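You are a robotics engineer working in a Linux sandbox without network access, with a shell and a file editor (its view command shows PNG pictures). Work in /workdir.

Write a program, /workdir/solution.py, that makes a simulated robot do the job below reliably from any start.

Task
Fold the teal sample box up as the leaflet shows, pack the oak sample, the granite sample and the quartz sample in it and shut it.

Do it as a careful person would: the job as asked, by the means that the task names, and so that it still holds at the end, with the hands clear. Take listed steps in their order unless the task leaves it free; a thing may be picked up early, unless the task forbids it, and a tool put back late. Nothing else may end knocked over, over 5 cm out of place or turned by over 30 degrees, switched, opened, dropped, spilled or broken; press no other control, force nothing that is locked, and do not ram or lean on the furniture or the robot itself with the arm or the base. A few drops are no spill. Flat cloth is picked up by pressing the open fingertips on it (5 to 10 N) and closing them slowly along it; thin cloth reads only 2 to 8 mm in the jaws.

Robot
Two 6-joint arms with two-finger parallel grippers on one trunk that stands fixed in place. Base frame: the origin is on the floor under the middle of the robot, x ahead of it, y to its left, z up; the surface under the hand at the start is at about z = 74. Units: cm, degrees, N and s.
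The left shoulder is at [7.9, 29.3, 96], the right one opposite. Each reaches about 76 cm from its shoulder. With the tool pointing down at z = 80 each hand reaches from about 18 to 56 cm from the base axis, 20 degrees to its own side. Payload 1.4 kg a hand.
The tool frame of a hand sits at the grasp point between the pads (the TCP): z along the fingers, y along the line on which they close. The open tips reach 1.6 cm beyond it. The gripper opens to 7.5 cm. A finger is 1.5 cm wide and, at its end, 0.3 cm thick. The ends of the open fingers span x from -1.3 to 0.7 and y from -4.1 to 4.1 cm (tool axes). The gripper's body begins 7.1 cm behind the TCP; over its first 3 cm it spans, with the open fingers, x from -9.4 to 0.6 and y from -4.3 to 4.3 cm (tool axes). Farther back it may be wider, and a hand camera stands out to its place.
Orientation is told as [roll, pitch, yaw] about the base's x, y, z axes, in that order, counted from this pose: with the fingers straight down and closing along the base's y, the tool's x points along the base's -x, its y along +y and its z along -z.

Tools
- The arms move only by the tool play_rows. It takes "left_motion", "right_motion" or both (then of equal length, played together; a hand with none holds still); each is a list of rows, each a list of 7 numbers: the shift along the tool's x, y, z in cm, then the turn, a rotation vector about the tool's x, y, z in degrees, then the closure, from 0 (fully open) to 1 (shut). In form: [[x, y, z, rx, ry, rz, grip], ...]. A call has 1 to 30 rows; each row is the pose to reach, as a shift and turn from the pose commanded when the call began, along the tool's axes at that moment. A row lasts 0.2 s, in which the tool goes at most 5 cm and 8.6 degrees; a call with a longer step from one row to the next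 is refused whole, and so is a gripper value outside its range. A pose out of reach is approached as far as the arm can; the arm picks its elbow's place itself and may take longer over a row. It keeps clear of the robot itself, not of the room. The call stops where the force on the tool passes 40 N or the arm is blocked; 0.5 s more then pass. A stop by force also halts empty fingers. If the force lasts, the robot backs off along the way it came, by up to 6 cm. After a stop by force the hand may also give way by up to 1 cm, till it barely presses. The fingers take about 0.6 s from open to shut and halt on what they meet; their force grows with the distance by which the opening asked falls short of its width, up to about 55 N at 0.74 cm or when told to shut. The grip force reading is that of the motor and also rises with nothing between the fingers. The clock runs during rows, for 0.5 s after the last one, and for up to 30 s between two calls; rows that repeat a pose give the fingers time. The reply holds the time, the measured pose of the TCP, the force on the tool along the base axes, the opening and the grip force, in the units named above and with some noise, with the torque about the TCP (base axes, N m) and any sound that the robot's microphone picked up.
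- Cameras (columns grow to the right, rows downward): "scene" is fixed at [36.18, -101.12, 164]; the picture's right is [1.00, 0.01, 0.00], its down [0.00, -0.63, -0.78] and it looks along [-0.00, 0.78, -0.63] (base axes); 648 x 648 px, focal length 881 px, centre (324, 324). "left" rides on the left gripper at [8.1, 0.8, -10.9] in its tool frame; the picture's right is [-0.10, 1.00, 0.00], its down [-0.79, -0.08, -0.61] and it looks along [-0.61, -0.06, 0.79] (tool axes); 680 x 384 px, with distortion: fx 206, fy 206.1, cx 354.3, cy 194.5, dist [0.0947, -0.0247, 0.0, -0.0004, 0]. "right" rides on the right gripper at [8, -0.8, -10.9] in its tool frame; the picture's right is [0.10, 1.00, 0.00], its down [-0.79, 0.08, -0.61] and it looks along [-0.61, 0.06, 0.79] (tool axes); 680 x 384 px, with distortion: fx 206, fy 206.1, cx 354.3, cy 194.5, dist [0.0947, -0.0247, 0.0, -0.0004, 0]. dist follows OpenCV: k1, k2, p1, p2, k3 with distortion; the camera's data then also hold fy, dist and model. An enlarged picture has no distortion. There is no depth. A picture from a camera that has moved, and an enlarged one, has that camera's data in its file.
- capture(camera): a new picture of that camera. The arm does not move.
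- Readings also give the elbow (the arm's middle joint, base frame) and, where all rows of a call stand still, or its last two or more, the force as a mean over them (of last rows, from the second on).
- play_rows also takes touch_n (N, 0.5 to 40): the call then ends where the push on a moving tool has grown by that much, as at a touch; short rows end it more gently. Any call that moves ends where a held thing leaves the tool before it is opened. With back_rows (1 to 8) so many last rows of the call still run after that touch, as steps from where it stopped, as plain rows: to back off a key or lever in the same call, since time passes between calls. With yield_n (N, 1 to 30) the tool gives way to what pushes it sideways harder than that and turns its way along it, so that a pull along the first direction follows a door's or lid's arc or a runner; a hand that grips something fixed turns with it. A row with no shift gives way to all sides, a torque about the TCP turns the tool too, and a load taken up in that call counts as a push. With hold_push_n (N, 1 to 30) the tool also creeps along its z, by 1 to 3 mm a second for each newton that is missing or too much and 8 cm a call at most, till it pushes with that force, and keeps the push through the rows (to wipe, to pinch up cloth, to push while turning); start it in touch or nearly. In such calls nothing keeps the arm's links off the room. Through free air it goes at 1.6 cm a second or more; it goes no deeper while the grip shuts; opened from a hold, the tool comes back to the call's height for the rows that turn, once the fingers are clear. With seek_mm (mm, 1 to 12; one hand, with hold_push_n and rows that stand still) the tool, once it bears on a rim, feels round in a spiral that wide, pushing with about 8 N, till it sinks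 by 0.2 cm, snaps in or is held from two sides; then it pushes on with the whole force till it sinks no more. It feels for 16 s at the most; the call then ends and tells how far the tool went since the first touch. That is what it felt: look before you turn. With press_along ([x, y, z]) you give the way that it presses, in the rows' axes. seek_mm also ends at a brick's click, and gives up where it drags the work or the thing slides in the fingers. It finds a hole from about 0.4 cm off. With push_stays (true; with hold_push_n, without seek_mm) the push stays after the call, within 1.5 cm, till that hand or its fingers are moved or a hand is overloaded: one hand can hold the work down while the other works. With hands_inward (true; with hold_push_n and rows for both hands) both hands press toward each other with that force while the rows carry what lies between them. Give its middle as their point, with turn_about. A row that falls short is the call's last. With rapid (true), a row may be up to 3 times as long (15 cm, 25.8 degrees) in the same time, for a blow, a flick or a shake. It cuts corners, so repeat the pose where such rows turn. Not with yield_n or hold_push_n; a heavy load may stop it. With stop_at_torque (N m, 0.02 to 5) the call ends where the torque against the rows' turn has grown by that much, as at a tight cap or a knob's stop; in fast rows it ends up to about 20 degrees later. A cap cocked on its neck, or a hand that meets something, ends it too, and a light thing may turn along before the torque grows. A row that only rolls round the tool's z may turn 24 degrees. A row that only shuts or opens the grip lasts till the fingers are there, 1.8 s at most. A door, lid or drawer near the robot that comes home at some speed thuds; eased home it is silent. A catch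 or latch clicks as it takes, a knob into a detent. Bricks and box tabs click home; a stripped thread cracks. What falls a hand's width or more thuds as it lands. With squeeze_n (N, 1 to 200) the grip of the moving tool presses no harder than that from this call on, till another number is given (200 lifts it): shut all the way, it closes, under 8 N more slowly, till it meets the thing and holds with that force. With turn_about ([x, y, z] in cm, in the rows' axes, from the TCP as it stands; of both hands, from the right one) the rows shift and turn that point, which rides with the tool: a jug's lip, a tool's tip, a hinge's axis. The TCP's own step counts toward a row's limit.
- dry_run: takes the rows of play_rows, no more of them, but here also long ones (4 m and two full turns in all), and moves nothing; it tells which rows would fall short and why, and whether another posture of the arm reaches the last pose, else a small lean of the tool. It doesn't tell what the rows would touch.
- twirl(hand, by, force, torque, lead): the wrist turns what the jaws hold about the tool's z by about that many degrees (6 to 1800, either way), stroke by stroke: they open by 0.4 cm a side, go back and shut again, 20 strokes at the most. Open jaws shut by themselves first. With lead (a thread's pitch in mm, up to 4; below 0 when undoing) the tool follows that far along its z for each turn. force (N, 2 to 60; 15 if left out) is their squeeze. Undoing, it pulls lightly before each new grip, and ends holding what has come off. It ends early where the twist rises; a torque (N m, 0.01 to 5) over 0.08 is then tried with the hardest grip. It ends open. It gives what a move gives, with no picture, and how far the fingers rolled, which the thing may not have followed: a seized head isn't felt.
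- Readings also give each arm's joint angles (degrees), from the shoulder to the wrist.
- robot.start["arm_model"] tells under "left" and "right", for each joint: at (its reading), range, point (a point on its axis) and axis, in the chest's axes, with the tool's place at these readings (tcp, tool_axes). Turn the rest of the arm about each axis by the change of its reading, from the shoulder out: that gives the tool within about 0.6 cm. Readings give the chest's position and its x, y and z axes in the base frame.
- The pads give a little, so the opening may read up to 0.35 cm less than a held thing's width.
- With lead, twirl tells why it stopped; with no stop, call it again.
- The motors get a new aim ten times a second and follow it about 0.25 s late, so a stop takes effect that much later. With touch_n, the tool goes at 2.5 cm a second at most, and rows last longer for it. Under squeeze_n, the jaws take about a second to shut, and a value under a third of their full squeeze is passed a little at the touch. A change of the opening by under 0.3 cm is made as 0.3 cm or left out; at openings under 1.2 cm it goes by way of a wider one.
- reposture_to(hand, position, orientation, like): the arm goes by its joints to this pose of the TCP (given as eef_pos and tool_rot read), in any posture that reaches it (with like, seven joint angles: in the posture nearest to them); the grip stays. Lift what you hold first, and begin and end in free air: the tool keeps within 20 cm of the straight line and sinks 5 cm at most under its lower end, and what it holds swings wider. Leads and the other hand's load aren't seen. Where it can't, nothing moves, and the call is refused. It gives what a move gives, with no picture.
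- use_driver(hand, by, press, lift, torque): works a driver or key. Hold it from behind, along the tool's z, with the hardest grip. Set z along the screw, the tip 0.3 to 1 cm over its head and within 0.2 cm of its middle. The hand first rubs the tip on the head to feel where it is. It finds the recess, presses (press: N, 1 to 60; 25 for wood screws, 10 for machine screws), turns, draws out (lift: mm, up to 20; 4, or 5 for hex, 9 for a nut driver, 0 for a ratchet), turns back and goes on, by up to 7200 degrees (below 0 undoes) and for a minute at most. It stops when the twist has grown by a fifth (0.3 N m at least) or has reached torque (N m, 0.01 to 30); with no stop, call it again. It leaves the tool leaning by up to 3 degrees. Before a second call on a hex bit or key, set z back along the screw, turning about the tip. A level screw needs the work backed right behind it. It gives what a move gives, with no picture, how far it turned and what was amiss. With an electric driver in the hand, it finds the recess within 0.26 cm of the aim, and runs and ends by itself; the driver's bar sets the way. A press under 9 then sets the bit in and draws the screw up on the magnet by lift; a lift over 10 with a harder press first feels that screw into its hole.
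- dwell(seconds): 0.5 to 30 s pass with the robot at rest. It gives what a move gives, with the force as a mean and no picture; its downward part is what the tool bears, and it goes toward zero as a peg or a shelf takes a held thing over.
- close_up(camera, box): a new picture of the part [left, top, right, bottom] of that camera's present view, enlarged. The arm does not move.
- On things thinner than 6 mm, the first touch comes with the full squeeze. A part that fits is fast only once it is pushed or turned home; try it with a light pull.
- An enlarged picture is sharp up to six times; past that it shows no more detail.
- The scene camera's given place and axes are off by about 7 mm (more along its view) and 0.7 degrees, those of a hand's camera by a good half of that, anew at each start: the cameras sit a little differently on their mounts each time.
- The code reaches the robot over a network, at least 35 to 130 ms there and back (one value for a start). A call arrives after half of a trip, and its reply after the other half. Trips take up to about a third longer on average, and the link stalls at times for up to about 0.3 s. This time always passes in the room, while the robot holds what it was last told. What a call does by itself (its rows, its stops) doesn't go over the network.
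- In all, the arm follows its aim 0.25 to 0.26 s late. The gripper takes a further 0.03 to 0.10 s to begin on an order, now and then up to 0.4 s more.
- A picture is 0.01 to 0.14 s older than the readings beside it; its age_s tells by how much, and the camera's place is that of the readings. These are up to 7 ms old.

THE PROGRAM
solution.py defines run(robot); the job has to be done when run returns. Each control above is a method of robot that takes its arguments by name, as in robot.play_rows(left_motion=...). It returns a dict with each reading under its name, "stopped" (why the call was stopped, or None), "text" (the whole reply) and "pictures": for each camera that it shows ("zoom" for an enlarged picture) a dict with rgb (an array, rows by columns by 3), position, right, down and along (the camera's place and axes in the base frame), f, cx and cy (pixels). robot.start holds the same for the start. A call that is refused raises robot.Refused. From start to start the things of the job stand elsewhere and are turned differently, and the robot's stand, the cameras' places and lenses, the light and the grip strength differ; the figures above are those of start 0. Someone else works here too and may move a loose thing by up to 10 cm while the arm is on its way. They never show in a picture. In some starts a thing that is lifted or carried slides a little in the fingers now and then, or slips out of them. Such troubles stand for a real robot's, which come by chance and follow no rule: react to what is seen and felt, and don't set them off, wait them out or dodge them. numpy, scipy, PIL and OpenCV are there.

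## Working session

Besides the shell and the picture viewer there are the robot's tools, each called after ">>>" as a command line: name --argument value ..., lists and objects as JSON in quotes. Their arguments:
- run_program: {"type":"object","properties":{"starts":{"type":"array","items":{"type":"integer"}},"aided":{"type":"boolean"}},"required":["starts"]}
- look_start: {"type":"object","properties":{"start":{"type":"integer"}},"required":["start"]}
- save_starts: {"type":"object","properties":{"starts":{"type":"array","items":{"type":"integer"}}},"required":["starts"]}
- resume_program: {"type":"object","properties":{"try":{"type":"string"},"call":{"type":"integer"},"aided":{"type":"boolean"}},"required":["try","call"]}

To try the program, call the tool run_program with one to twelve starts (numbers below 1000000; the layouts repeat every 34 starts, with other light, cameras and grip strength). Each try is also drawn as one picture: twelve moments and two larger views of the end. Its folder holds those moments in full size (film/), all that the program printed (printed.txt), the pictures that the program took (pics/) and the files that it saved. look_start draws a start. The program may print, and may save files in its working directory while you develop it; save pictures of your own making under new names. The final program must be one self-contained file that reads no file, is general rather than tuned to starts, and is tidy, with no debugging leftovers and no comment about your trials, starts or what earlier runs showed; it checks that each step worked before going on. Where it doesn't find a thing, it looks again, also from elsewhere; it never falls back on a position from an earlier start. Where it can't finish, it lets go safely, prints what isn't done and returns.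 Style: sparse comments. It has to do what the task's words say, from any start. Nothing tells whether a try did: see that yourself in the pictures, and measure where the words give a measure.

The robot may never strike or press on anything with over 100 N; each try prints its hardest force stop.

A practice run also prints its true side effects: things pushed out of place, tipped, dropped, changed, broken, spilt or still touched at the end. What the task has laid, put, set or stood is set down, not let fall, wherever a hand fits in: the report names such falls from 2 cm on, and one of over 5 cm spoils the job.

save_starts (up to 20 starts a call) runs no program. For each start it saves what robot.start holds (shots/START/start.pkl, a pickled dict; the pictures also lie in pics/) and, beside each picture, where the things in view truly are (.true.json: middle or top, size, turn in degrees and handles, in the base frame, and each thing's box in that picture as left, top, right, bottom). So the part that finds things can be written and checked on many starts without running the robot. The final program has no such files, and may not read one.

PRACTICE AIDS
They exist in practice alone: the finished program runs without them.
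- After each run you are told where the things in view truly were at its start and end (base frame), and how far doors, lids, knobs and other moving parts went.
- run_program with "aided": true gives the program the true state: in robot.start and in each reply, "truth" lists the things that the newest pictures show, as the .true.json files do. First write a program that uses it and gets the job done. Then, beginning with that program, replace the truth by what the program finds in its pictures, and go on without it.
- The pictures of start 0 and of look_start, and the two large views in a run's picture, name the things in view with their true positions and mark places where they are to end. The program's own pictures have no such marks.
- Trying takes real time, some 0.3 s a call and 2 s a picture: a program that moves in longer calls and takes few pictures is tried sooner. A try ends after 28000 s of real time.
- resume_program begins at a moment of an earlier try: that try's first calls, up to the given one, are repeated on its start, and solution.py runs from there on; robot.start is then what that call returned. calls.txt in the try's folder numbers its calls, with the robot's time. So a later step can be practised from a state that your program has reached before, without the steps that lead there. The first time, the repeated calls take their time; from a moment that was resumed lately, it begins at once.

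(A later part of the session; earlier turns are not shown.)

```bash
cd /workdir && ls && cat solution.py && wc -l *.py
```

```text
__pycache__
ak.py
arms.py
box.py
core.py
dev.py
job.py
kin.py
lib.py
log.pkl
mock.py
moves.py
old
packing.py
pics
probes.pkl
rig.py
room.py
runs
scratch
shots
sight.py
solution.py
start0
survey.py
tools
import sys;sys.path.insert(0,'/workdir')
from dev import *
def run(robot):
    j=Dev(robot,'/workdir/runs/069_start25/c246.pkl')
    def f():
        j.work('rolling the front wall', j.front_wall, (39, 2, 10), 2)
        j.finish()
    j.guard(f)
   56 ak.py
  186 arms.py
  127 box.py
  232 core.py
   46 dev.py
  177 job.py
   32 kin.py
    5 lib.py
   59 mock.py
  297 moves.py
  140 packing.py
   43 rig.py
  107 room.py
  178 sight.py
    8 solution.py
  161 survey.py
 1854 total
```

```bash
cd /workdir && cat moves.py
```

```text
from survey import *

# ---- Folding. Each move is a generator: it plans for a given box, yields its margin, and acts when resumed.

SPOTS = {'side': (-6, -3, 0, 3, 6), 'wall': (-2, 0, 2), 'wing': (-2, 0, 2), 'flap': (-5, 0, 5)}
SPRING = {'side': .6, 'ear': .18, 'wing': .4, 'flap': .5}
HOLDING, SWEEPING, STIRRING = leaning([0, 15, 30, 42], 30), leaning([0, 8, 16, 24]), leaning([0, 12, 22], 15)
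SIDES, FRONT_EARS, BACK_EARS, WINGS = ([f'left {part}', f'right {part}'] for part in ('side', 'front ear', 'back ear', 'wing'))
ROLLED = [dict(zip(('front wall', 'wall top', 'inner wall'), angles)) for angles in
          [*grid((0, 15, 30, 42, 52, 60), (0, 35), range(20, 130, 15)), (90, 75, 105), (90, 90, 90)]]
# Rolling the front wall: the pushing fingertip's place and force (outward, upward), the opening and the lean
RISING = [[12, -.1, 0, 0, 0, 35], [9.2, 0, -1, 0, 0, 35], [8.7, 2.6, -1, 1.2, 0, 35], [7.1, 5.3, -2, 1.2, 0, 35],
          [4.9, 7.3, -2.5, .5, 0, 35], [4.9, 7.3, -2.5, -.3, 6, 35], [2.1, 8.4, -2.8, -1.5, 6, 35],
          [-1.2, 8, -2.7, -2.8, 6, 35], [-3, 6.6, -2.4, -3.8, 6, 35]]
RISEN = [[3.5, 6.5, 0, 0, 6, 35], [-1, 6.6, -2, 0, 5, 35], [-3.4, 6.2, -5, 0, 4.8, 35]]
ROLLING = [[-3.4, 5, -4, -5, 4.8, 35], [-3.4, 3.6, -3, -5, 4.5, 28], [-3, 2.2, -1, -4.5, 3.6, 12], [-2.1, 1.6, 0, -4, 2.6, 0],
           [-.32, 1.6, 0, 0, 0, 0]]


def kind(name):
    return name.split()[-1]


def hanging_on(name):
    return [other for other in HINGES if name in lineage(other)]


def across_jaws(out, pitches):
    """Upright tool rotations whose jaws close along `out`, either way round."""
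    return np.concatenate([turn(out, pitches) @ turn(Z, bearing(out) + yaw) @ DOWN for yaw in (-90, 90)])


def crease_moment(name, angle, start):
    """N cm: the card is springy at first and then gives."""
    return SPRING[kind(name)] * np.maximum(np.minimum(angle - start, 16 + .365 * (angle - 16)), 0)


def arc(out, up, angle):
    """The directions along a panel and off its outer face."""
    return np.outer(cosd(angle), out) + np.outer(sind(angle), up), np.outer(sind(angle), out) - np.outer(cosd(angle), up)


def any_angle(name, low=-48, high=126):
    return [{name: angle} for angle in range(low, high, 4)]


class Folder(Surveyor):
    def with_holder(self, box, strokes, spots, costs, force, slabs, rotations=HOLDING, grip=1):
        """The best stroke and a place where the other hand can hold the card down meanwhile, with their margin."""
        found = -np.inf, -1, None, None
        for stroke in sorted((s for s in strokes if s.margin > -.5), key=lambda s: -s.score):
            arm, middle = stroke.arm, stroke.points[len(stroke.points) // 2]
            for cost, spot in sorted(zip(costs(stroke), spots), key=lambda c: c[0]):
                if stroke.score + 2 - cost < found[0] + .3 or spot[0] < self.edge + 2 or (spot - middle)[1] * arm.side > 5:
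                    continue
                holder = Stroke(arm.other, rotations, [spot], -Z * force, TIP, grip, (tilt_of(rotations) / 30) ** 2 + cost, slabs, stroke.swept)
                if stroke.score + holder.score > found[0] and route(arm, arm.parked, stroke.q[0], self.slabs(box), 1, np.r_[holder.swept])[0] > 0:
                    found = stroke.score + holder.score, min(stroke.margin, holder.margin), stroke, holder
        return found[1:]

    def land(self, arm, q, grip=1, near=.25, sink=.5, check=False, **options):
        """Brings a hand down on the card or the table without skidding."""
        above = arm.raised(q, 1.5)
        self.go(arm, above, grip, **{'squeeze_n': 200, **options})
        if check:
            self.confirm(arm)
        self.settle(arm, above, 2 * near)
        close = arm.raised(q, .5)
        self.must({arm: [arm.q + close - above]}, speed=1)
        self.settle(arm, close, near)
        self.must({arm: [arm.q + arm.raised(q, -sink) - close]}, speed=1)

    def hold(self, holder):
        self.land(holder.arm, holder.q[0], near=.5, check=True)
        self.must({holder.arm: holder.command}, speed=1.5)
        self.tell(holder.arm, 'hold', holder.points[0])  #dev

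    def must(self, paths, *grip, **options):
        if not self.play(paths, *grip, **options):
            raise Trouble('a move was cut short')

    def release(self, arm, height=3, grip=None):
        """Takes the load off a hand, opens it if asked, and lifts it."""
        self.play({arm: [arm.now]}, rest=0)
        if grip is not None:
            self.jaws(arm, grip)
        self.play({arm: [arm.raised(arm.q, height)]}, speed=2, rest=0)

    def crease(self, box, name, top=58, squeeze=22):
        """Starts a fold: one finger holds the card down behind the crease while the other lifts the cut edge."""
        middle, axis, out, _ = box.crease(name)
        length, fold, pitches, force = PANELS[name][3], np.linspace(0, top, 6), np.arange(-25, 26, 5.), -27 * Z - 7 * out

        def rolling(R, width):
            """Tool rotations and the inner fingertip's place on the tool, as the jaws roll over it."""
            span = np.c_[width - length + length * cosd(fold), length * sind(fold)]
            span, R = np.r_[[7.5 * heading(-2.3)[:2]], span], R[..., None, :, :]
            tips = TIP - X * np.clip(8 * R[..., 2, :1], -.6, .6) + Y * (np.sign(R[..., 1] @ -out) * (norm(span) / 2 + .1))[..., None]
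            return turn(axis, bearing(span)) @ R, tips
        spots = [middle + axis * s - out * (6.95 - length) + Z * CARD / 2 for s in SPOTS[kind(name)]]
        spots = [p for p in spots if min(p[0], p[0] + 7.7 * out[0]) > self.edge + 1]
        if not spots:
            yield -1
        (R, fingers), slabs = rolling(across_jaws(out, pitches), 6.8), self.slabs(box, spared=hanging_on(name))
        stroke = best(Stroke(arm, R, [spot] * 7, force, fingers, .1, np.tile(np.abs(pitches), 2) / 25 + norm(spot - middle) / 12, slabs)
                      for arm in self.arms for spot in spots)
        yield stroke.margin
        self.stirred = [any_angle(name, 0, 60)]
        arm, spot, finger = stroke.arm, stroke.points[0], fingers[stroke.choice, 0]
        self.land(arm, stroke.q[0], 0, .15, check=True, squeeze_n=squeeze)
        self.tell(arm, 'landed', arm.tip(finger) - spot)  #dev
        self.must({arm: [arm.loaded(stroke.q[0], spot + out * 1.6, force * Z)]}, speed=1)
        self.bear(arm, arm.tip(finger) + out * 1.6, force)
        self.tell(arm, 'bear', arm.tip(finger) - spot, arm.tip(finger * [1, -1, 1]) - spot - out * 7.7, 'cop', (100*arm.torque+np.cross(Z*1.6,arm.force)) @ axis / max(arm.force[2], 1))  #dev
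        self.jaws(arm, 1, 8, squeeze_n=squeeze)
        self.tell(arm, 'clamp', self.reply[arm.name + '_grasp_force'])  #dev
        if arm.width < length + .6:
            raise Trouble('the finger slid over the edge')
        R, fingers = rolling(arm.forward(arm.now)[1], arm.width)
        spot = arm.tip(fingers[1])
        self.play({arm: arm.loaded(arm.reach(spot, R, fingers), spot, force)[2:]}, rest=1)
        self.tell(arm, 'rolled')  #dev
        self.release(arm, 4, 0)

    def sweep(self, box, name, top, dwell=0):
        """Bends a started fold far over with one finger, so that it springs back to about upright."""
        middle, axis, out, up = box.crease(name)
        length, start = PANELS[name][3], box.angle[name]
        angle = np.array([start, *[a for a in range(30, 165, 15) if start + 5 < a < top - 5], top])
        (along, face), overlap = arc(out, up, angle), np.interp(angle, [45, 90, 120, 150], [.9, 1.6, 1.6, 1])
        radius = length - overlap
        tips = np.where((angle < 90)[:, None], along * length - np.outer(overlap, up) + out * .5, along * radius[:, None] + face * .45)
        tips[:, 2] = np.maximum(tips[:, 2] * (angle != start if start < 55 else 1), -.1)
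        slope = np.interp(angle, [0, 60, 90, 120, 150, 180], [10, 10, -10, -50, -78, -90])
        moment = crease_moment(name, angle, start) * np.interp(angle, [120, 150, 160], [1, 1.8, 2.8] if kind(name) == 'side' else [1, 1.2, 1.5])
        forces = (moment / np.where(angle < 90, length, radius) / sind(angle + slope))[:, None] * arc(-out, up, slope)[0]
        tips, forces, angle = np.r_[tips[:1] + out * 1.3, tips], np.r_[[0 * Z], forces], np.r_[start, angle]
        lean = -np.degrees(np.arcsin(SWEEPING[:, :, 2] @ out))
        usable = (SWEEPING[:, :, 0] @ out < .25) & (lean > -3)
        R, cost, slabs = SWEEPING[usable], np.abs(lean[usable] - 14) / 20, self.slabs(box.folded({name: angle}), hanging_on(name))
        strokes = [Stroke(arm, R, middle + axis * s + tips, forces, cost=cost + tilt_of(R) / 50 + abs(s) / 10, slabs=slabs)
                   for arm in self.arms for s in SPOTS[kind(name)]]
        parent = PANELS[name][0]
        spots = box.point(parent, *grid((-6, -2, 2, 6), (-4, 0, 4) if parent == 'floor' else (10.5, 15, 19, 23)).T, CARD / 2)
        spots = spots[(spots - middle) @ out < -length - 3]
        margin, stroke, holder = self.with_holder(box, strokes, spots, lambda stroke: np.abs((spots - stroke.points[0]) @ axis) / 15, 19,
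                                                  self.slabs(box) + box.folded({name: top}).slabs())
        yield margin
        self.stirred = [any_angle(name, 0)] + [any_angle(ear) for ear in hanging_on(name)[1:]]
        arm = stroke.arm
        self.hold(holder)
        self.land(arm, stroke.q[0], near=.35, sink=.2)
        self.tell(arm, 'down', stroke.points[0])  #dev
        self.must({arm: stroke.command[1:]}, speed=1.5, rest=5)
        self.tell(arm, 'swept', stroke.points[-1], -forces[-1])  #dev
        if dwell:
            self.take(self.robot.dwell(seconds=dwell))
        back = [arm.raised(q, .5) for q in stroke.q[angle >= 100][::-1]]
        self.play({arm: back + [arm.raised(back[-1], 4)]}, speed=2, rest=0)
        self.release(holder.arm)

    def tuck_ear(self, box, name, top, dwell=0):
        """One hand holds the side upright, so that its ear clears the floor; the other pushes the ear well past the corner."""
        side = PANELS[name][0]
        upright = box.folded({side: 89})
        middle, axis, out, up = upright.crease(name)
        start, radius = box.angle[name], 4.
        angle = np.r_[start, np.linspace(start, top, 8)]
        along, face = arc(out, up, angle)
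        tips = middle + along * radius + face * np.r_[1.35, [.15] * 8][:, None]
        tips[:, 2] = TABLE + 2.2
        forces = -face * (crease_moment(name, angle, start) * np.interp(angle, [130, 160], [1, 1.7]) / radius)[:, None]
        R = np.concatenate([STIRRING[:, None] @ turn(Z, -np.sign(axis[2]) * share * (angle - start)) for share in (0, .25, .5)])
        proud = bulge(R, -face, 2.6)
        R, proud = R[proud.max(-1) < 2], proud[proud.max(-1) < 2]
        strokes = [Stroke(arm, R, tips + face * proud[..., None], forces, cost=tilt_of(R[:, 0]) / 40 + proud.mean(-1),
                          slabs=self.slabs(upright, spared=[name])) for arm in self.arms]
        foot, hinge, outward, _ = box.crease(side)
        margin, stroke, holder = self.with_holder(box, strokes, foot + np.outer([0, 3, 6], -out) + 2.4 * Z, lambda stroke: [0, 0, 0], 14,
                                                  self.slabs(box, spared=[side]), turn(hinge, -1) @ across_jaws(outward, np.arange(-45, 46, 7.5)), .5)
        yield margin
        self.stirred = [any_angle(name)]
        arm, helper, held = stroke.arm, holder.arm, holder.q[0]
        self.take_hold(helper, helper.raised(held, 3.6), held, .5)
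        self.must({helper: holder.command}, speed=1.5)
        self.tell(helper, 'hold', holder.points[0]); self.peek(name, 7)  #dev
        self.go(arm, stroke.q[0], 1, squeeze_n=200)
        self.settle(arm, stroke.q[0], .4)
        self.must({arm: stroke.command[1:]}, speed=1.5)
        self.tell(arm, 'swept', stroke.points[-1], -forces[-1]); self.tell(helper, 'hold'); self.peek(name, 7)  #dev
        if dwell:
            self.take(self.robot.dwell(seconds=dwell))
        back = stroke.q[angle > 65][::-1]
        self.play({arm: [*back, arm.raised(back[-1], 5)]}, speed=2, rest=0)
        tipped = turn(hinge, 4)
        self.play({helper: [helper.reach(foot + tipped @ (helper.tip() - foot), tipped @ holder.R[0])]})
        self.jaws(helper, .5)
        self.play({helper: [helper.raised(helper.q, 4)]}, speed=2, rest=0)

    def take_hold(self, arm, above, q, grip, squeeze=25):
        """Comes down over a raised panel and takes it between the fingers."""
        self.go(arm, above, grip, squeeze_n=squeeze)
        self.settle(arm, above)
        self.confirm(arm)
        self.must({arm: [arm.q + q - above]}, speed=1.5)
        self.jaws(arm, 1, 6)
        self.tell(arm, 'grip', arm.tip(q=q))  #dev

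    def slide(self, box, name, goal=None, angle=None):
        """Takes a raised panel between the fingers, which sets it to their angle, and slides the box to a new pose."""
        lift, goal = (0, box.pose) if goal is None else (.7, goal)
        angle = angle or max(box.angle[name], 50)
        half = max(PANELS[name][3] * sind(abs(angle - box.angle[name])) + .5, 1.9)
        radius, grip = max(2.2, ((half + .3) * cosd(angle) + .2) / sind(angle)), 1 - half / 3.75
        pitches, poses = np.arange(-30, 31, 10.), np.linspace(box.pose, goal, 5)[[0, 0, 1, 2, 3, 4, 4]]
        middle, axis, out, up = box.moved([0, 0, 0]).crease(name)
        R = turn(Z, poses[:, 2]) @ (turn(axis, angle - 90) @ across_jaws(out, pitches))[:, None]
        tips = middle + np.outer(radius + np.r_[3.3, [0] * 5, 3.3], arc(out, up, angle)[0]) + np.outer([0, 0, 1, 1, 1, .3, 0], Z * lift)
        slabs = self.slabs(box, spared=PANELS)
        near = [(placed(centre[None], poses)[:, 0], turn(Z, poses[:, 2]) @ axes, size, which)
                for centre, axes, size, which in box.moved([0, 0, 0]).slabs(spared=[name])]
        stroke = best(Stroke(arm, R, placed((tips + axis * s)[:, None], poses)[:, 0], grip=grip, slabs=slabs + near,
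                             cost=np.tile(np.abs(pitches), 2) / 30 + abs(s) / 15) for arm in self.arms for s in SPOTS[kind(name)])
        yield stroke.margin
        self.stirred = [any_angle(name, 0)]
        arm, q = stroke.arm, stroke.q
        self.take_hold(arm, *q[:2], grip)
        self.box = box.moved(goal)
        self.must({arm: q[2:6]}, speed=2, spin=4)
        self.settle(arm, q[5], .4)
        self.jaws(arm, grip)
        self.play({arm: [q[6]]}, speed=2, rest=0)

    def roll(self, box):
        """Raises the front wall by its far edge, rolls the inner wall over the ears, and pinches it while the other hand presses it home."""
        middle, axis, out, up = box.crease('front wall')
        way = np.array((RISING if box.angle['front wall'] < 30 else RISEN) + ROLLING)
        slabs, strokes = self.slabs(box, spared=hanging_on('front wall') + FRONT_EARS), []
        for arm, s, pitch in product(self.arms, (0, -3.5, 3.5), np.arange(-30, 31, 15.)):
            R = turn(axis, -way[:, 5]) @ across_jaws(out, [pitch])[:, None]
            pusher = TIP + Y * (np.sign(R[..., 1] @ -out) * way[:, 4] / 2)[..., None]
            stroke = Stroke(arm, R, middle + axis * s + way[:, :2] @ [out, up], way[:, 2:4] @ [out, up], pusher, .3, abs(pitch) / 30 + abs(s) / 12, slabs)
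            if stroke.margin > -.5:
                stroke.presser = self.presser(box, arm.other, (-8.3, 8.3), [balls[-1:] for balls in stroke.swept])
                stroke.score, stroke.margin = stroke.score + stroke.presser.score, min(stroke.margin, stroke.presser.margin)
                strokes.append(stroke)
        spots = box.point('floor', *grid((-4, 0, 4), (1, 4, 7, 11)).T, CARD / 2)
        margin, stroke, holder = self.with_holder(box, strokes, spots, lambda stroke: norm(spots - middle) / 20, 16, self.slabs(box))
        yield margin
        self.stirred = [ROLLED]
        arm, grips, first = stroke.arm, 1 - way[:, 4] / 7.5, len(way) - len(ROLLING)
        self.hold(holder)
        self.land(arm, stroke.q[0], grips[0], .35, .2)
        self.must({arm: stroke.command[1:first]}, grips[1:first], speed=1, spin=3)
        self.tell(arm, 'risen', arm.tip() - arm.tip(q=stroke.q[first - 1])); self.peek()  #dev
        for i in range(first, len(way) - 1):
            self.must({arm: [arm.q + stroke.command[i] - stroke.command[i - 1]]}, grips[i:i + 1], speed=1, spin=3)
            self.settle(arm, stroke.q[i], .7)
            self.tell(arm, 'rolling', arm.tip() - arm.tip(q=stroke.q[i])); self.peek()  #dev
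        self.must({arm: [arm.now + stroke.q[-1] - stroke.q[-2]]}, 1, speed=1, rest=7, squeeze_n=45)
        self.tell(arm, 'pinch'); self.peek()  #dev
        if not .7 < arm.width < 1.15:
            raise Trouble('the inner wall did not come down')
        self.release(holder.arm)
        self.jaws(arm, 1, 6, squeeze_n=6)
        self.box = box.folded(ROLLED[-1])
        self.press_home(stroke.presser, out * ((arm.tip() - stroke.points[-1]) @ out))
        self.release(arm, 7, .3)

    def presser(self, box, arm, spots, avoid=None):
        """A way to press on top of the doubled front wall, with the fingertips' length across it."""
        middle, axis, out, _ = box.crease('front wall')
        roll, pitch, yaw = grid(range(-36, 37, 12), (-15, 0, 15), (-25, 0, 25, 155, 180, 205)).T
        R = turn(out, roll) @ turn(axis, pitch) @ turn(Z, bearing(out) + yaw) @ DOWN
        slabs = self.slabs(box.folded(ROLLED[-1]), hanging_on('front wall') + SIDES, FRONT_EARS)
        return best(Stroke(arm, R, [middle + axis * s - out * .5 + 5.3 * Z], -28 * Z, cost=(roll / 40) ** 2 + (pitch / 20) ** 2, slabs=slabs, avoid=avoid)
                    for s in spots)

    def press_home(self, stroke, shift=0):
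        """Presses the front wall down until its tabs click into the floor."""
        arm, spot = stroke.arm, stroke.points[0] + shift
        q = arm.reach(spot, stroke.R[0])
        self.land(arm, arm.raised(q, .3), near=.12)
        self.tell(arm, 'landed', spot)  #dev
        for force in (12, 19, 25, 31):
            self.must({arm: [arm.loaded(q, spot, -Z * force)]}, speed=1)
            self.tell(arm, 'latch', spot, self.reply.get('heard')); self.peek()  #dev
            self.latched |= 'click' in (self.reply.get('heard') or '')
            if self.latched or arm.tip()[2] < spot[2] - 2:
                break
        self.release(arm)

    def latch(self, box):
        stroke = best(self.presser(box, arm, (0, -3, 3)) for arm in self.arms)
        yield stroke.margin
        self.stirred = [ROLLED]
        self.press_home(stroke)
```

```bash
cd /workdir && cat job.py && cat dev.py
```

```text
from packing import *

# ---- The job

STARTED = 11


class Job(Packer):
    def carry_out(self, move):
        try:
            next(move, None)
        except Trouble as trouble:
            self.log('trouble:', trouble)  #dev
            self.let_go()
        self.survey()
        if self.lost:
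            self.find_samples(self.lost)
            self.lost = []

    def let_go(self):
        for arm in self.arms:
            if not arm.at(arm.parked) and not arm.at(arm.aside):
                self.release(arm, 5, 0 if arm.width > .15 else None)

    def fits(self, poses, outline):
        """Whether the box lies safely on the table, clear of the robot and the leaflet."""
        points = placed(outline, poses)
        return (points[..., 0].mean(-1) > self.edge + 4) & (points[..., 0].min(-1) > 10) & (self.leaflet_gap(points) > .8)

    def stations(self, handy):
        """Poses for the box, those like the handy one first. That one is meant for a box with its lid to the left."""
        x, y, yaw = handy
        if cosd(self.box.pose[2]) < 0:
            y, yaw = -y, 180 - yaw
        offsets = grid(np.arange(-12, 14, 1.5), np.arange(-24, 25, 3), np.arange(-60, 61, 7.5))
        poses = [x, y, self.box.pose[2] + wrap(yaw - self.box.pose[2])] + offsets[np.argsort(norm(offsets / [1, 2, 6]))]
        return poses[self.fits(poses, self.outline)]

    def work(self, what, pending, handy, tries=12):
        """Makes moves until none is pending; slides the box elsewhere when none can be made where it stands."""
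        enough, before = .3, None
        for _ in range(tries):
            moves = pending(self.box)
            if not moves:
                return
            if before != (before := [(move.func, move.keywords.get('name')) for move in moves]):
                for arm in self.arms:
                    arm.tried = []
            plans = [move(self.box) for move in moves]
            margins = [next(plan) for plan in plans]
            self.log(what, [(move.func.__name__, move.keywords.get('name')) for move in moves], np.array(margins))  #dev
            if max(margins) > enough:
                self.carry_out(plans[np.argmax(margins)])
                enough = .3
            else:
                self.bring_box(self.station(moves, handy))
                enough = -.3
        if pending(self.box):
            raise Trouble(what)

    def station(self, moves, handy):
        found = []
        for pose in self.stations(handy)[:500]:
            margins = np.array([next(move(self.box.moved(pose))) for move in moves])
            if found or margins.max() > 0:
                found.append((min(margins.max(), 1.2) + .3 * (margins > .7).sum() - .02 * len(found), pose))
            if len(found) > (5 if max(found, default=[0], key=lambda f: f[0])[0] > 1.3 else 60):
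                break
        if not found:
            raise Trouble('no place was found to work on the box')
        self.log('station', *max(found, key=lambda f: f[0]), len(found))  #dev
        return max(found, key=lambda f: f[0])[1]

    def way_to(self, goal):
        """The next pose on the way to the goal, and a panel to slide the box by."""
        box, outline = self.box, self.outline
        names = [name for name in SIDES + ['inner wall', 'flap'] if name in SIDES or box.angle['front wall'] < 10]
        for raised in (True, False):
            for share, back in ((1, 0), (.6, 0), (.5, 3), (.3, 0), (.5, 6), (0, 4)):
                pose = box.pose + share * (goal - box.pose) - [back, 0, 0]
                if self.leaflet_gap(placed(outline, np.linspace(box.pose, pose, 6)[1:])).min() < 0:
                    continue
                options = []
                for name in names:
                    if (box.angle[name] > STARTED) == raised:
                        margin = next(self.slide(box if raised else box.folded({name: 20}), name, pose))
                        options.append((min(margin, 1 if raised else next(self.crease(box, name)), 1) + box.angle[name] / 900, name))
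                if options and max(options)[0] > .1:
                    return pose, max(options)[1]
        raise Trouble('the box cannot be moved')

    def bring_box(self, goal):
        for _ in range(8):
            pose, name = self.way_to(goal)
            path = placed(self.outline, np.r_[np.linspace(self.box.pose, pose, 6), [goal]])
            in_way = [sample for sample, at in self.loose.items() if sample_gap(at, path[1:-1]).min() < 1 or sample_gap(at, path[-1]) < 3]
            self.log('bring', pose, name, in_way)  #dev
            if in_way:
                self.put_aside(in_way[0], path.reshape(-1, 3))
                continue
            move = self.slide(self.box, name, pose) if self.box.angle[name] > STARTED else self.crease(self.box, name)
            next(move)
            self.carry_out(move)
            if norm((self.box.pose - goal) / [1, 1.5, 4]) < 1.5:
                return
        raise Trouble('the box cannot be moved')

    def put_aside(self, name, taken):
        places, around = self.places, placed(rectangle(7, 4.5, 0), self.places)
        others = np.concatenate([taken] + [placed(rectangle(5, 2.3, 0), at) for other, at in self.loose.items() if other != name])
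        gaps = np.array([sample_gap(place, others) for place in places])
        free = (gaps > 5) & (self.leaflet_gap(around) > 3) & (around[..., 0].min(-1) > self.edge)
        cost = (norm(places[:, :2] - self.loose[name][:2]) / 40 - np.minimum(gaps, 16) / 6 - np.minimum(np.abs(places[:, 1]), 48) / 15)[free]
        chosen = np.argsort(cost)[:150]
        move = self.carry(self.box, name, places[free][chosen], cost[chosen])
        if not len(chosen) or next(move) < 0:
            raise Trouble(f'the {name} sample is in the way')
        self.carry_out(move)
        self.log('aside', name, self.loose[name])  #dev

    def bends(self, names, least, top, dwell=0):
        def pending(box):
            return [partial(self.tuck_ear, name=name, top=top, dwell=dwell) if kind(name) == 'ear' else
                    partial(self.sweep, name=name, top=top, dwell=dwell) if box.angle[name] > STARTED else partial(self.crease, name=name)
                    for name in names if box.angle[name] < least]
        return pending

    def front_wall(self, box):
        if box.angle['front wall'] > 80 and box.angle['wall top'] > 45:
            return [] if self.latched else [partial(self.latch)]
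        if box.angle['inner wall'] < STARTED and box.angle['front wall'] < STARTED:
            return [partial(self.crease, name='inner wall')]
        leaning = [name for name in SIDES if box.angle[name] < 89.5 and name not in self.squared]
        return [partial(self.square, name=name) for name in leaning] or [partial(self.roll)]

    def square(self, box, name):
        """Sets a side upright, so that its ear lies low enough for the front wall to roll over it."""
        move = self.slide(box, name, angle=93)
        yield next(move)
        next(move, None)
        self.squared.add(name)

    def fold(self):
        self.work('raising the sides', self.bends(SIDES, 88.5, 160, 3), (39, 0, 22))
        self.mark('sides')  #dev
        self.work('turning the front ears in', self.bends(FRONT_EARS, 84, 155), (38, 0, 0))
        self.mark('ears')  #dev
        self.work('rolling the front wall', self.front_wall, (39, 2, 10), 6)
        self.mark('wall')  #dev
        self.work('turning the back ears in', self.bends(BACK_EARS, 84, 155), (38, 0, -5))
        self.work('raising the wings', self.bends(WINGS, 86, 160), (35, -8, -18))
        self.work('raising the flap', self.bends(['flap'], 62, 125), (35, -8, -18))
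        self.mark('folded')  #dev

    def packing(self, box):
        slots = in_room(box, SLOTS)
        for name, pose in list(self.loose.items()):
            for i, slot in enumerate(slots):
                if (apart(slot, pose) < [2, .9, 10]).all():
                    self.packed[name] = i
                    del self.loose[name]
        free = [i for i in range(len(slots)) if i not in self.packed.values()]
        goals = slots[[0] if 0 in free else free]
        return [partial(self.carry, name=name, goals=goals) for name in SAMPLES if name in self.loose][:1]

    def closing(self, box):
        slope = box.angle['back wall'] + box.angle['lid']
        if slope > 174:
            return []
        return [partial(self.shut if box.point('lid', 0, 28.35)[2] > TABLE + 2.5 else self.lift_lid)]

    def finish(self):
        self.fold()
        self.find_samples(SAMPLES)
        self.work('packing the samples', self.packing, (38, -2, -5))
        self.mark('packed')  #dev
        self.work('shutting the lid', self.closing, (38, -2, -5), 7)
"""dev: Job with logging, truth comparison and checkpoints"""
from rig import *
from job import *
import traceback,os
SHORT=lambda n:''.join(w[0] for w in n.split())
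class Dev(Job):
    slow=0
    def __init__(s,robot,resume=None,n=None):
        s.f=open('log.txt','w');s.saved=False
        if resume:
            m,start,state,truth=pickle.load(open(resume,'rb'))
            if start is None:start,state['scene']=pickle.load(open(os.path.dirname(resume)+'/start.pkl','rb'))
            tap=Tap(robot);tap.start=start;tap.n=n or m;tap.truth={**truth,**tap.truth}
            s.squared=set();s.__dict__.update(state);s.robot=tap;s.reply=robot.start
            for a in s.arms:a.tried=[]
        else:super().__init__(Tap(robot))
        s.robot.out=s.log;s.story=[]
    def log(s,*a):
        t=' '.join(('%.1f'%x if isinstance(x,(float,np.floating)) else str(x)) for x in a);t=t.replace('np.float64','').replace('array','')
        print(s.robot.n,t,file=s.f,flush=True)
        if t.startswith('trouble'):s.story.append('['+t[9:]+']')
    def picture(s,arm,window):
        v=super().picture(arm,window);s.robot.shots.append((s.robot.n,arm and arm.name,arm and arm.width,arm and (arm.order.copy(),arm.force.copy())));pickle.dump(s.robot.shots,open('shots.pkl','wb'));return v
    def tell(s,arm,tag,*more):
        s.log('   ',tag,arm.name[0],'tip',arm.tip(),'rpy',to_rpy(arm.forward(arm.now)[1]).round(0),'F',arm.force,'w %.2f'%arm.width,*more)
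    def truly(s,keys=None):
        if 'teal sample box' not in s.robot.truth:return ''
        t=s.robot.true_box();return 'TRUE %s '%t.pose+' '.join('%s %.0f'%(SHORT(k),t.angle[k]) for k in keys or HINGES if abs(t.angle[k])>2)
    def seen(s,box,shares):
        s.log('  seen %.2f'%shares['all'],box.pose,' '.join('%s %.0f(%.1f)'%(SHORT(k),v,shares[k]) for k,v in box.angle.items() if abs(v)>3),s.truly())
    def peek(s,name='front wall',half=13):
        H=s.box.crease(name)[0];s.look(None,H+grid((-half,half),(-half,half),(0,5)));s.log('      ',s.truly())
    def carry_out(s,move):
        L=move.gi_frame.f_locals;op=move.__name__;name=L.get('name') or '';n=s.robot.n;s.log('>',op,name)
        super().carry_out(move);s.save('c%d'%s.robot.n)
        s.story.append('(%.0f,%.0f,%.0f)'%tuple(s.box.pose) if op=='slide' else '%s-%s%s'%(op[:2],SHORT(name),'=%.0f'%s.box.angle[name] if name in HINGES else ''))
    def save(s,tag):
        if not s.saved:pickle.dump(({**s.robot.start},s.scene),open('start.pkl','wb'));s.saved=True
        pickle.dump((s.robot.n,None,{k:v for k,v in s.__dict__.items() if k not in('robot','f','reply','views','story','scene','saved')},s.robot.truth),open(tag+'.pkl','wb'))
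    def mark(s,tag):
        s.save(tag);s.log('CHECKPOINT',tag);s.story.append('<%s@%d>'%(tag,s.robot.n))
    def guard(s,f):
        try:f()
        except Trouble as t:s.story.append('FAILED: %s'%t)
        except Exception:traceback.print_exc()
        print(' '.join(s.story))
```

>>> resume_program --try "069_start25" --call 246 --aided true

```text
start 25: the program ran to its end; ended at 542 s after 94 calls; force stops 2, the hardest at 42 N; side effects: none; picture: runs/070_start25/film.png
truly, at the start (base frame, cm): teal sample box middle [43.9, -6.8, 74.1], turned 176.0 degrees; oak sample middle [32.9, 24.1, 75.0], turned -172.0 degrees; teal sample box inside top [43.9, -6.9, 74.3], turned 176.0 degrees; granite sample middle [25.8, -47.2, 75.0], turned 180.0 degrees; quartz sample middle [39.5, -45.6, 75.0], turned -164.0 degrees; teal sample box right lid wing middle [31.5, -27.1, 74.1], turned to 0.0 degrees (shut 90.0, open 0.0); teal sample box lid flap middle [42.0, -37.1, 74.1], turned to 0.0 degrees (shut 90.0, open 0.0); teal sample box lid middle [42.6, -27.4, 74.1], turned to 0.0 degrees (shut 90.0, open 0.0); teal sample box right back ear middle [31.2, -16.5, 74.1], turned to 0.0 degrees (shut 90.0, open 0.0); teal sample box back wall middle [43.3, -17.4, 74.1], turned to -0.0 degrees (shut 90.0, open 0.0); teal sample box left lid wing middle [53.6, -28.5, 74.1], turned to 0.0 degrees (shut 90.0, open 0.0); teal sample box right side middle [31.8, -6.0, 74.1], turned to 0.0 degrees (shut 90.0, open 0.0); teal sample box inner wall middle [45.0, 9.4, 74.1], turned to 0.0 degrees (shut 90.0, open 0.0); teal sample box right front ear middle [32.6, 4.7, 74.1], turned to -0.0 degrees (shut 90.0, open 0.0); teal sample box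 wall top middle [44.8, 6.6, 74.1], turned to -0.0 degrees (shut 90.0, open 0.0); teal sample box left back ear middle [55.3, -18.1, 74.1], turned to 0.0 degrees (shut 90.0, open 0.0)
truly, at the end (base frame, cm): teal sample box middle [43.9, -12.8, 74.2], turned 179.0 degrees; oak sample middle [32.9, 24.1, 75.0], turned -172.0 degrees; teal sample box inside top [43.9, -13.0, 74.3], turned 179.0 degrees; granite sample middle [25.8, -47.2, 75.0], turned 180.0 degrees; quartz sample middle [39.5, -47.6, 75.0], turned 179.0 degrees; teal sample box right back ear middle [32.2, -22.4, 76.6], turned to -43.2 degrees (shut 90.0, open 0.0); teal sample box right lid wing middle [32.5, -33.7, 74.2], turned to 0.3 degrees (shut 90.0, open 0.0); teal sample box lid middle [43.5, -33.6, 74.2], turned to 0.0 degrees (shut 90.0, open 0.0); teal sample box right side middle [34.2, -12.7, 76.6], turned to 89.0 degrees (shut 90.0, open 0.0); teal sample box back wall middle [43.7, -23.5, 74.2], turned to -0.0 degrees (shut 90.0, open 0.0); teal sample box lid flap middle [43.4, -43.2, 74.1], turned to -0.0 degrees (shut 90.0, open 0.0); teal sample box left back ear middle [54.4, -23.5, 76.5], turned to -17.8 degrees (shut 90.0, open 0.0); teal sample box right front ear middle [37.2, -5.7, 76.7], turned to 105.2 degrees (shut 90.0, open 0.0); teal sample box left lid wing middle [54.6, -34.1, 74.2], turned to 0.0 degrees (shut 90.0, open 0.0); teal sample box left side middle [53.7, -13.0, 76.6], turned to 86.0 degrees (shut 90.0, open 0.0); teal sample box inner wall middle [44.1, -3.2, 76.9], turned to 129.5 degrees (shut 90.0, open 0.0)
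truly, parts that move: teal sample box right lid wing turns from 90 (shut) to 0 (open) degrees: 0 at the start, 0 to 0.3 on the way, 0.3 at the end; teal sample box lid flap turns from 90 (shut) to 0 (open) degrees: 0 at the start, 0 to 0 on the way, -0 at the end; teal sample box lid turns from 90 (shut) to 0 (open) degrees: 0 at the start, 0 to 0.1 on the way, 0 at the end; teal sample box right back ear turns from 90 (shut) to 0 (open) degrees: 0 at the start, -43.2 to 0 on the way, -43.2 at the end; teal sample box back wall turns from 90 (shut) to 0 (open) degrees: -0 at the start, -0.2 to 0.3 on the way, -0 at the end; teal sample box left lid wing turns from 90 (shut) to 0 (open) degrees: 0 at the start, 0 to 0 on the way, 0 at the end; teal sample box right side turns from 90 (shut) to 0 (open) degrees: 0 at the start, 0 to 91.7 on the way, 89 at the end; teal sample box inner wall turns from 90 (shut) to 0 (open) degrees: 0 at the start, -0.1 to 154 on the way, 129.5 at the end
[the inner wall did not come down] ro- [the inner wall did not come down] ro- FAILED: rolling the front wall
```

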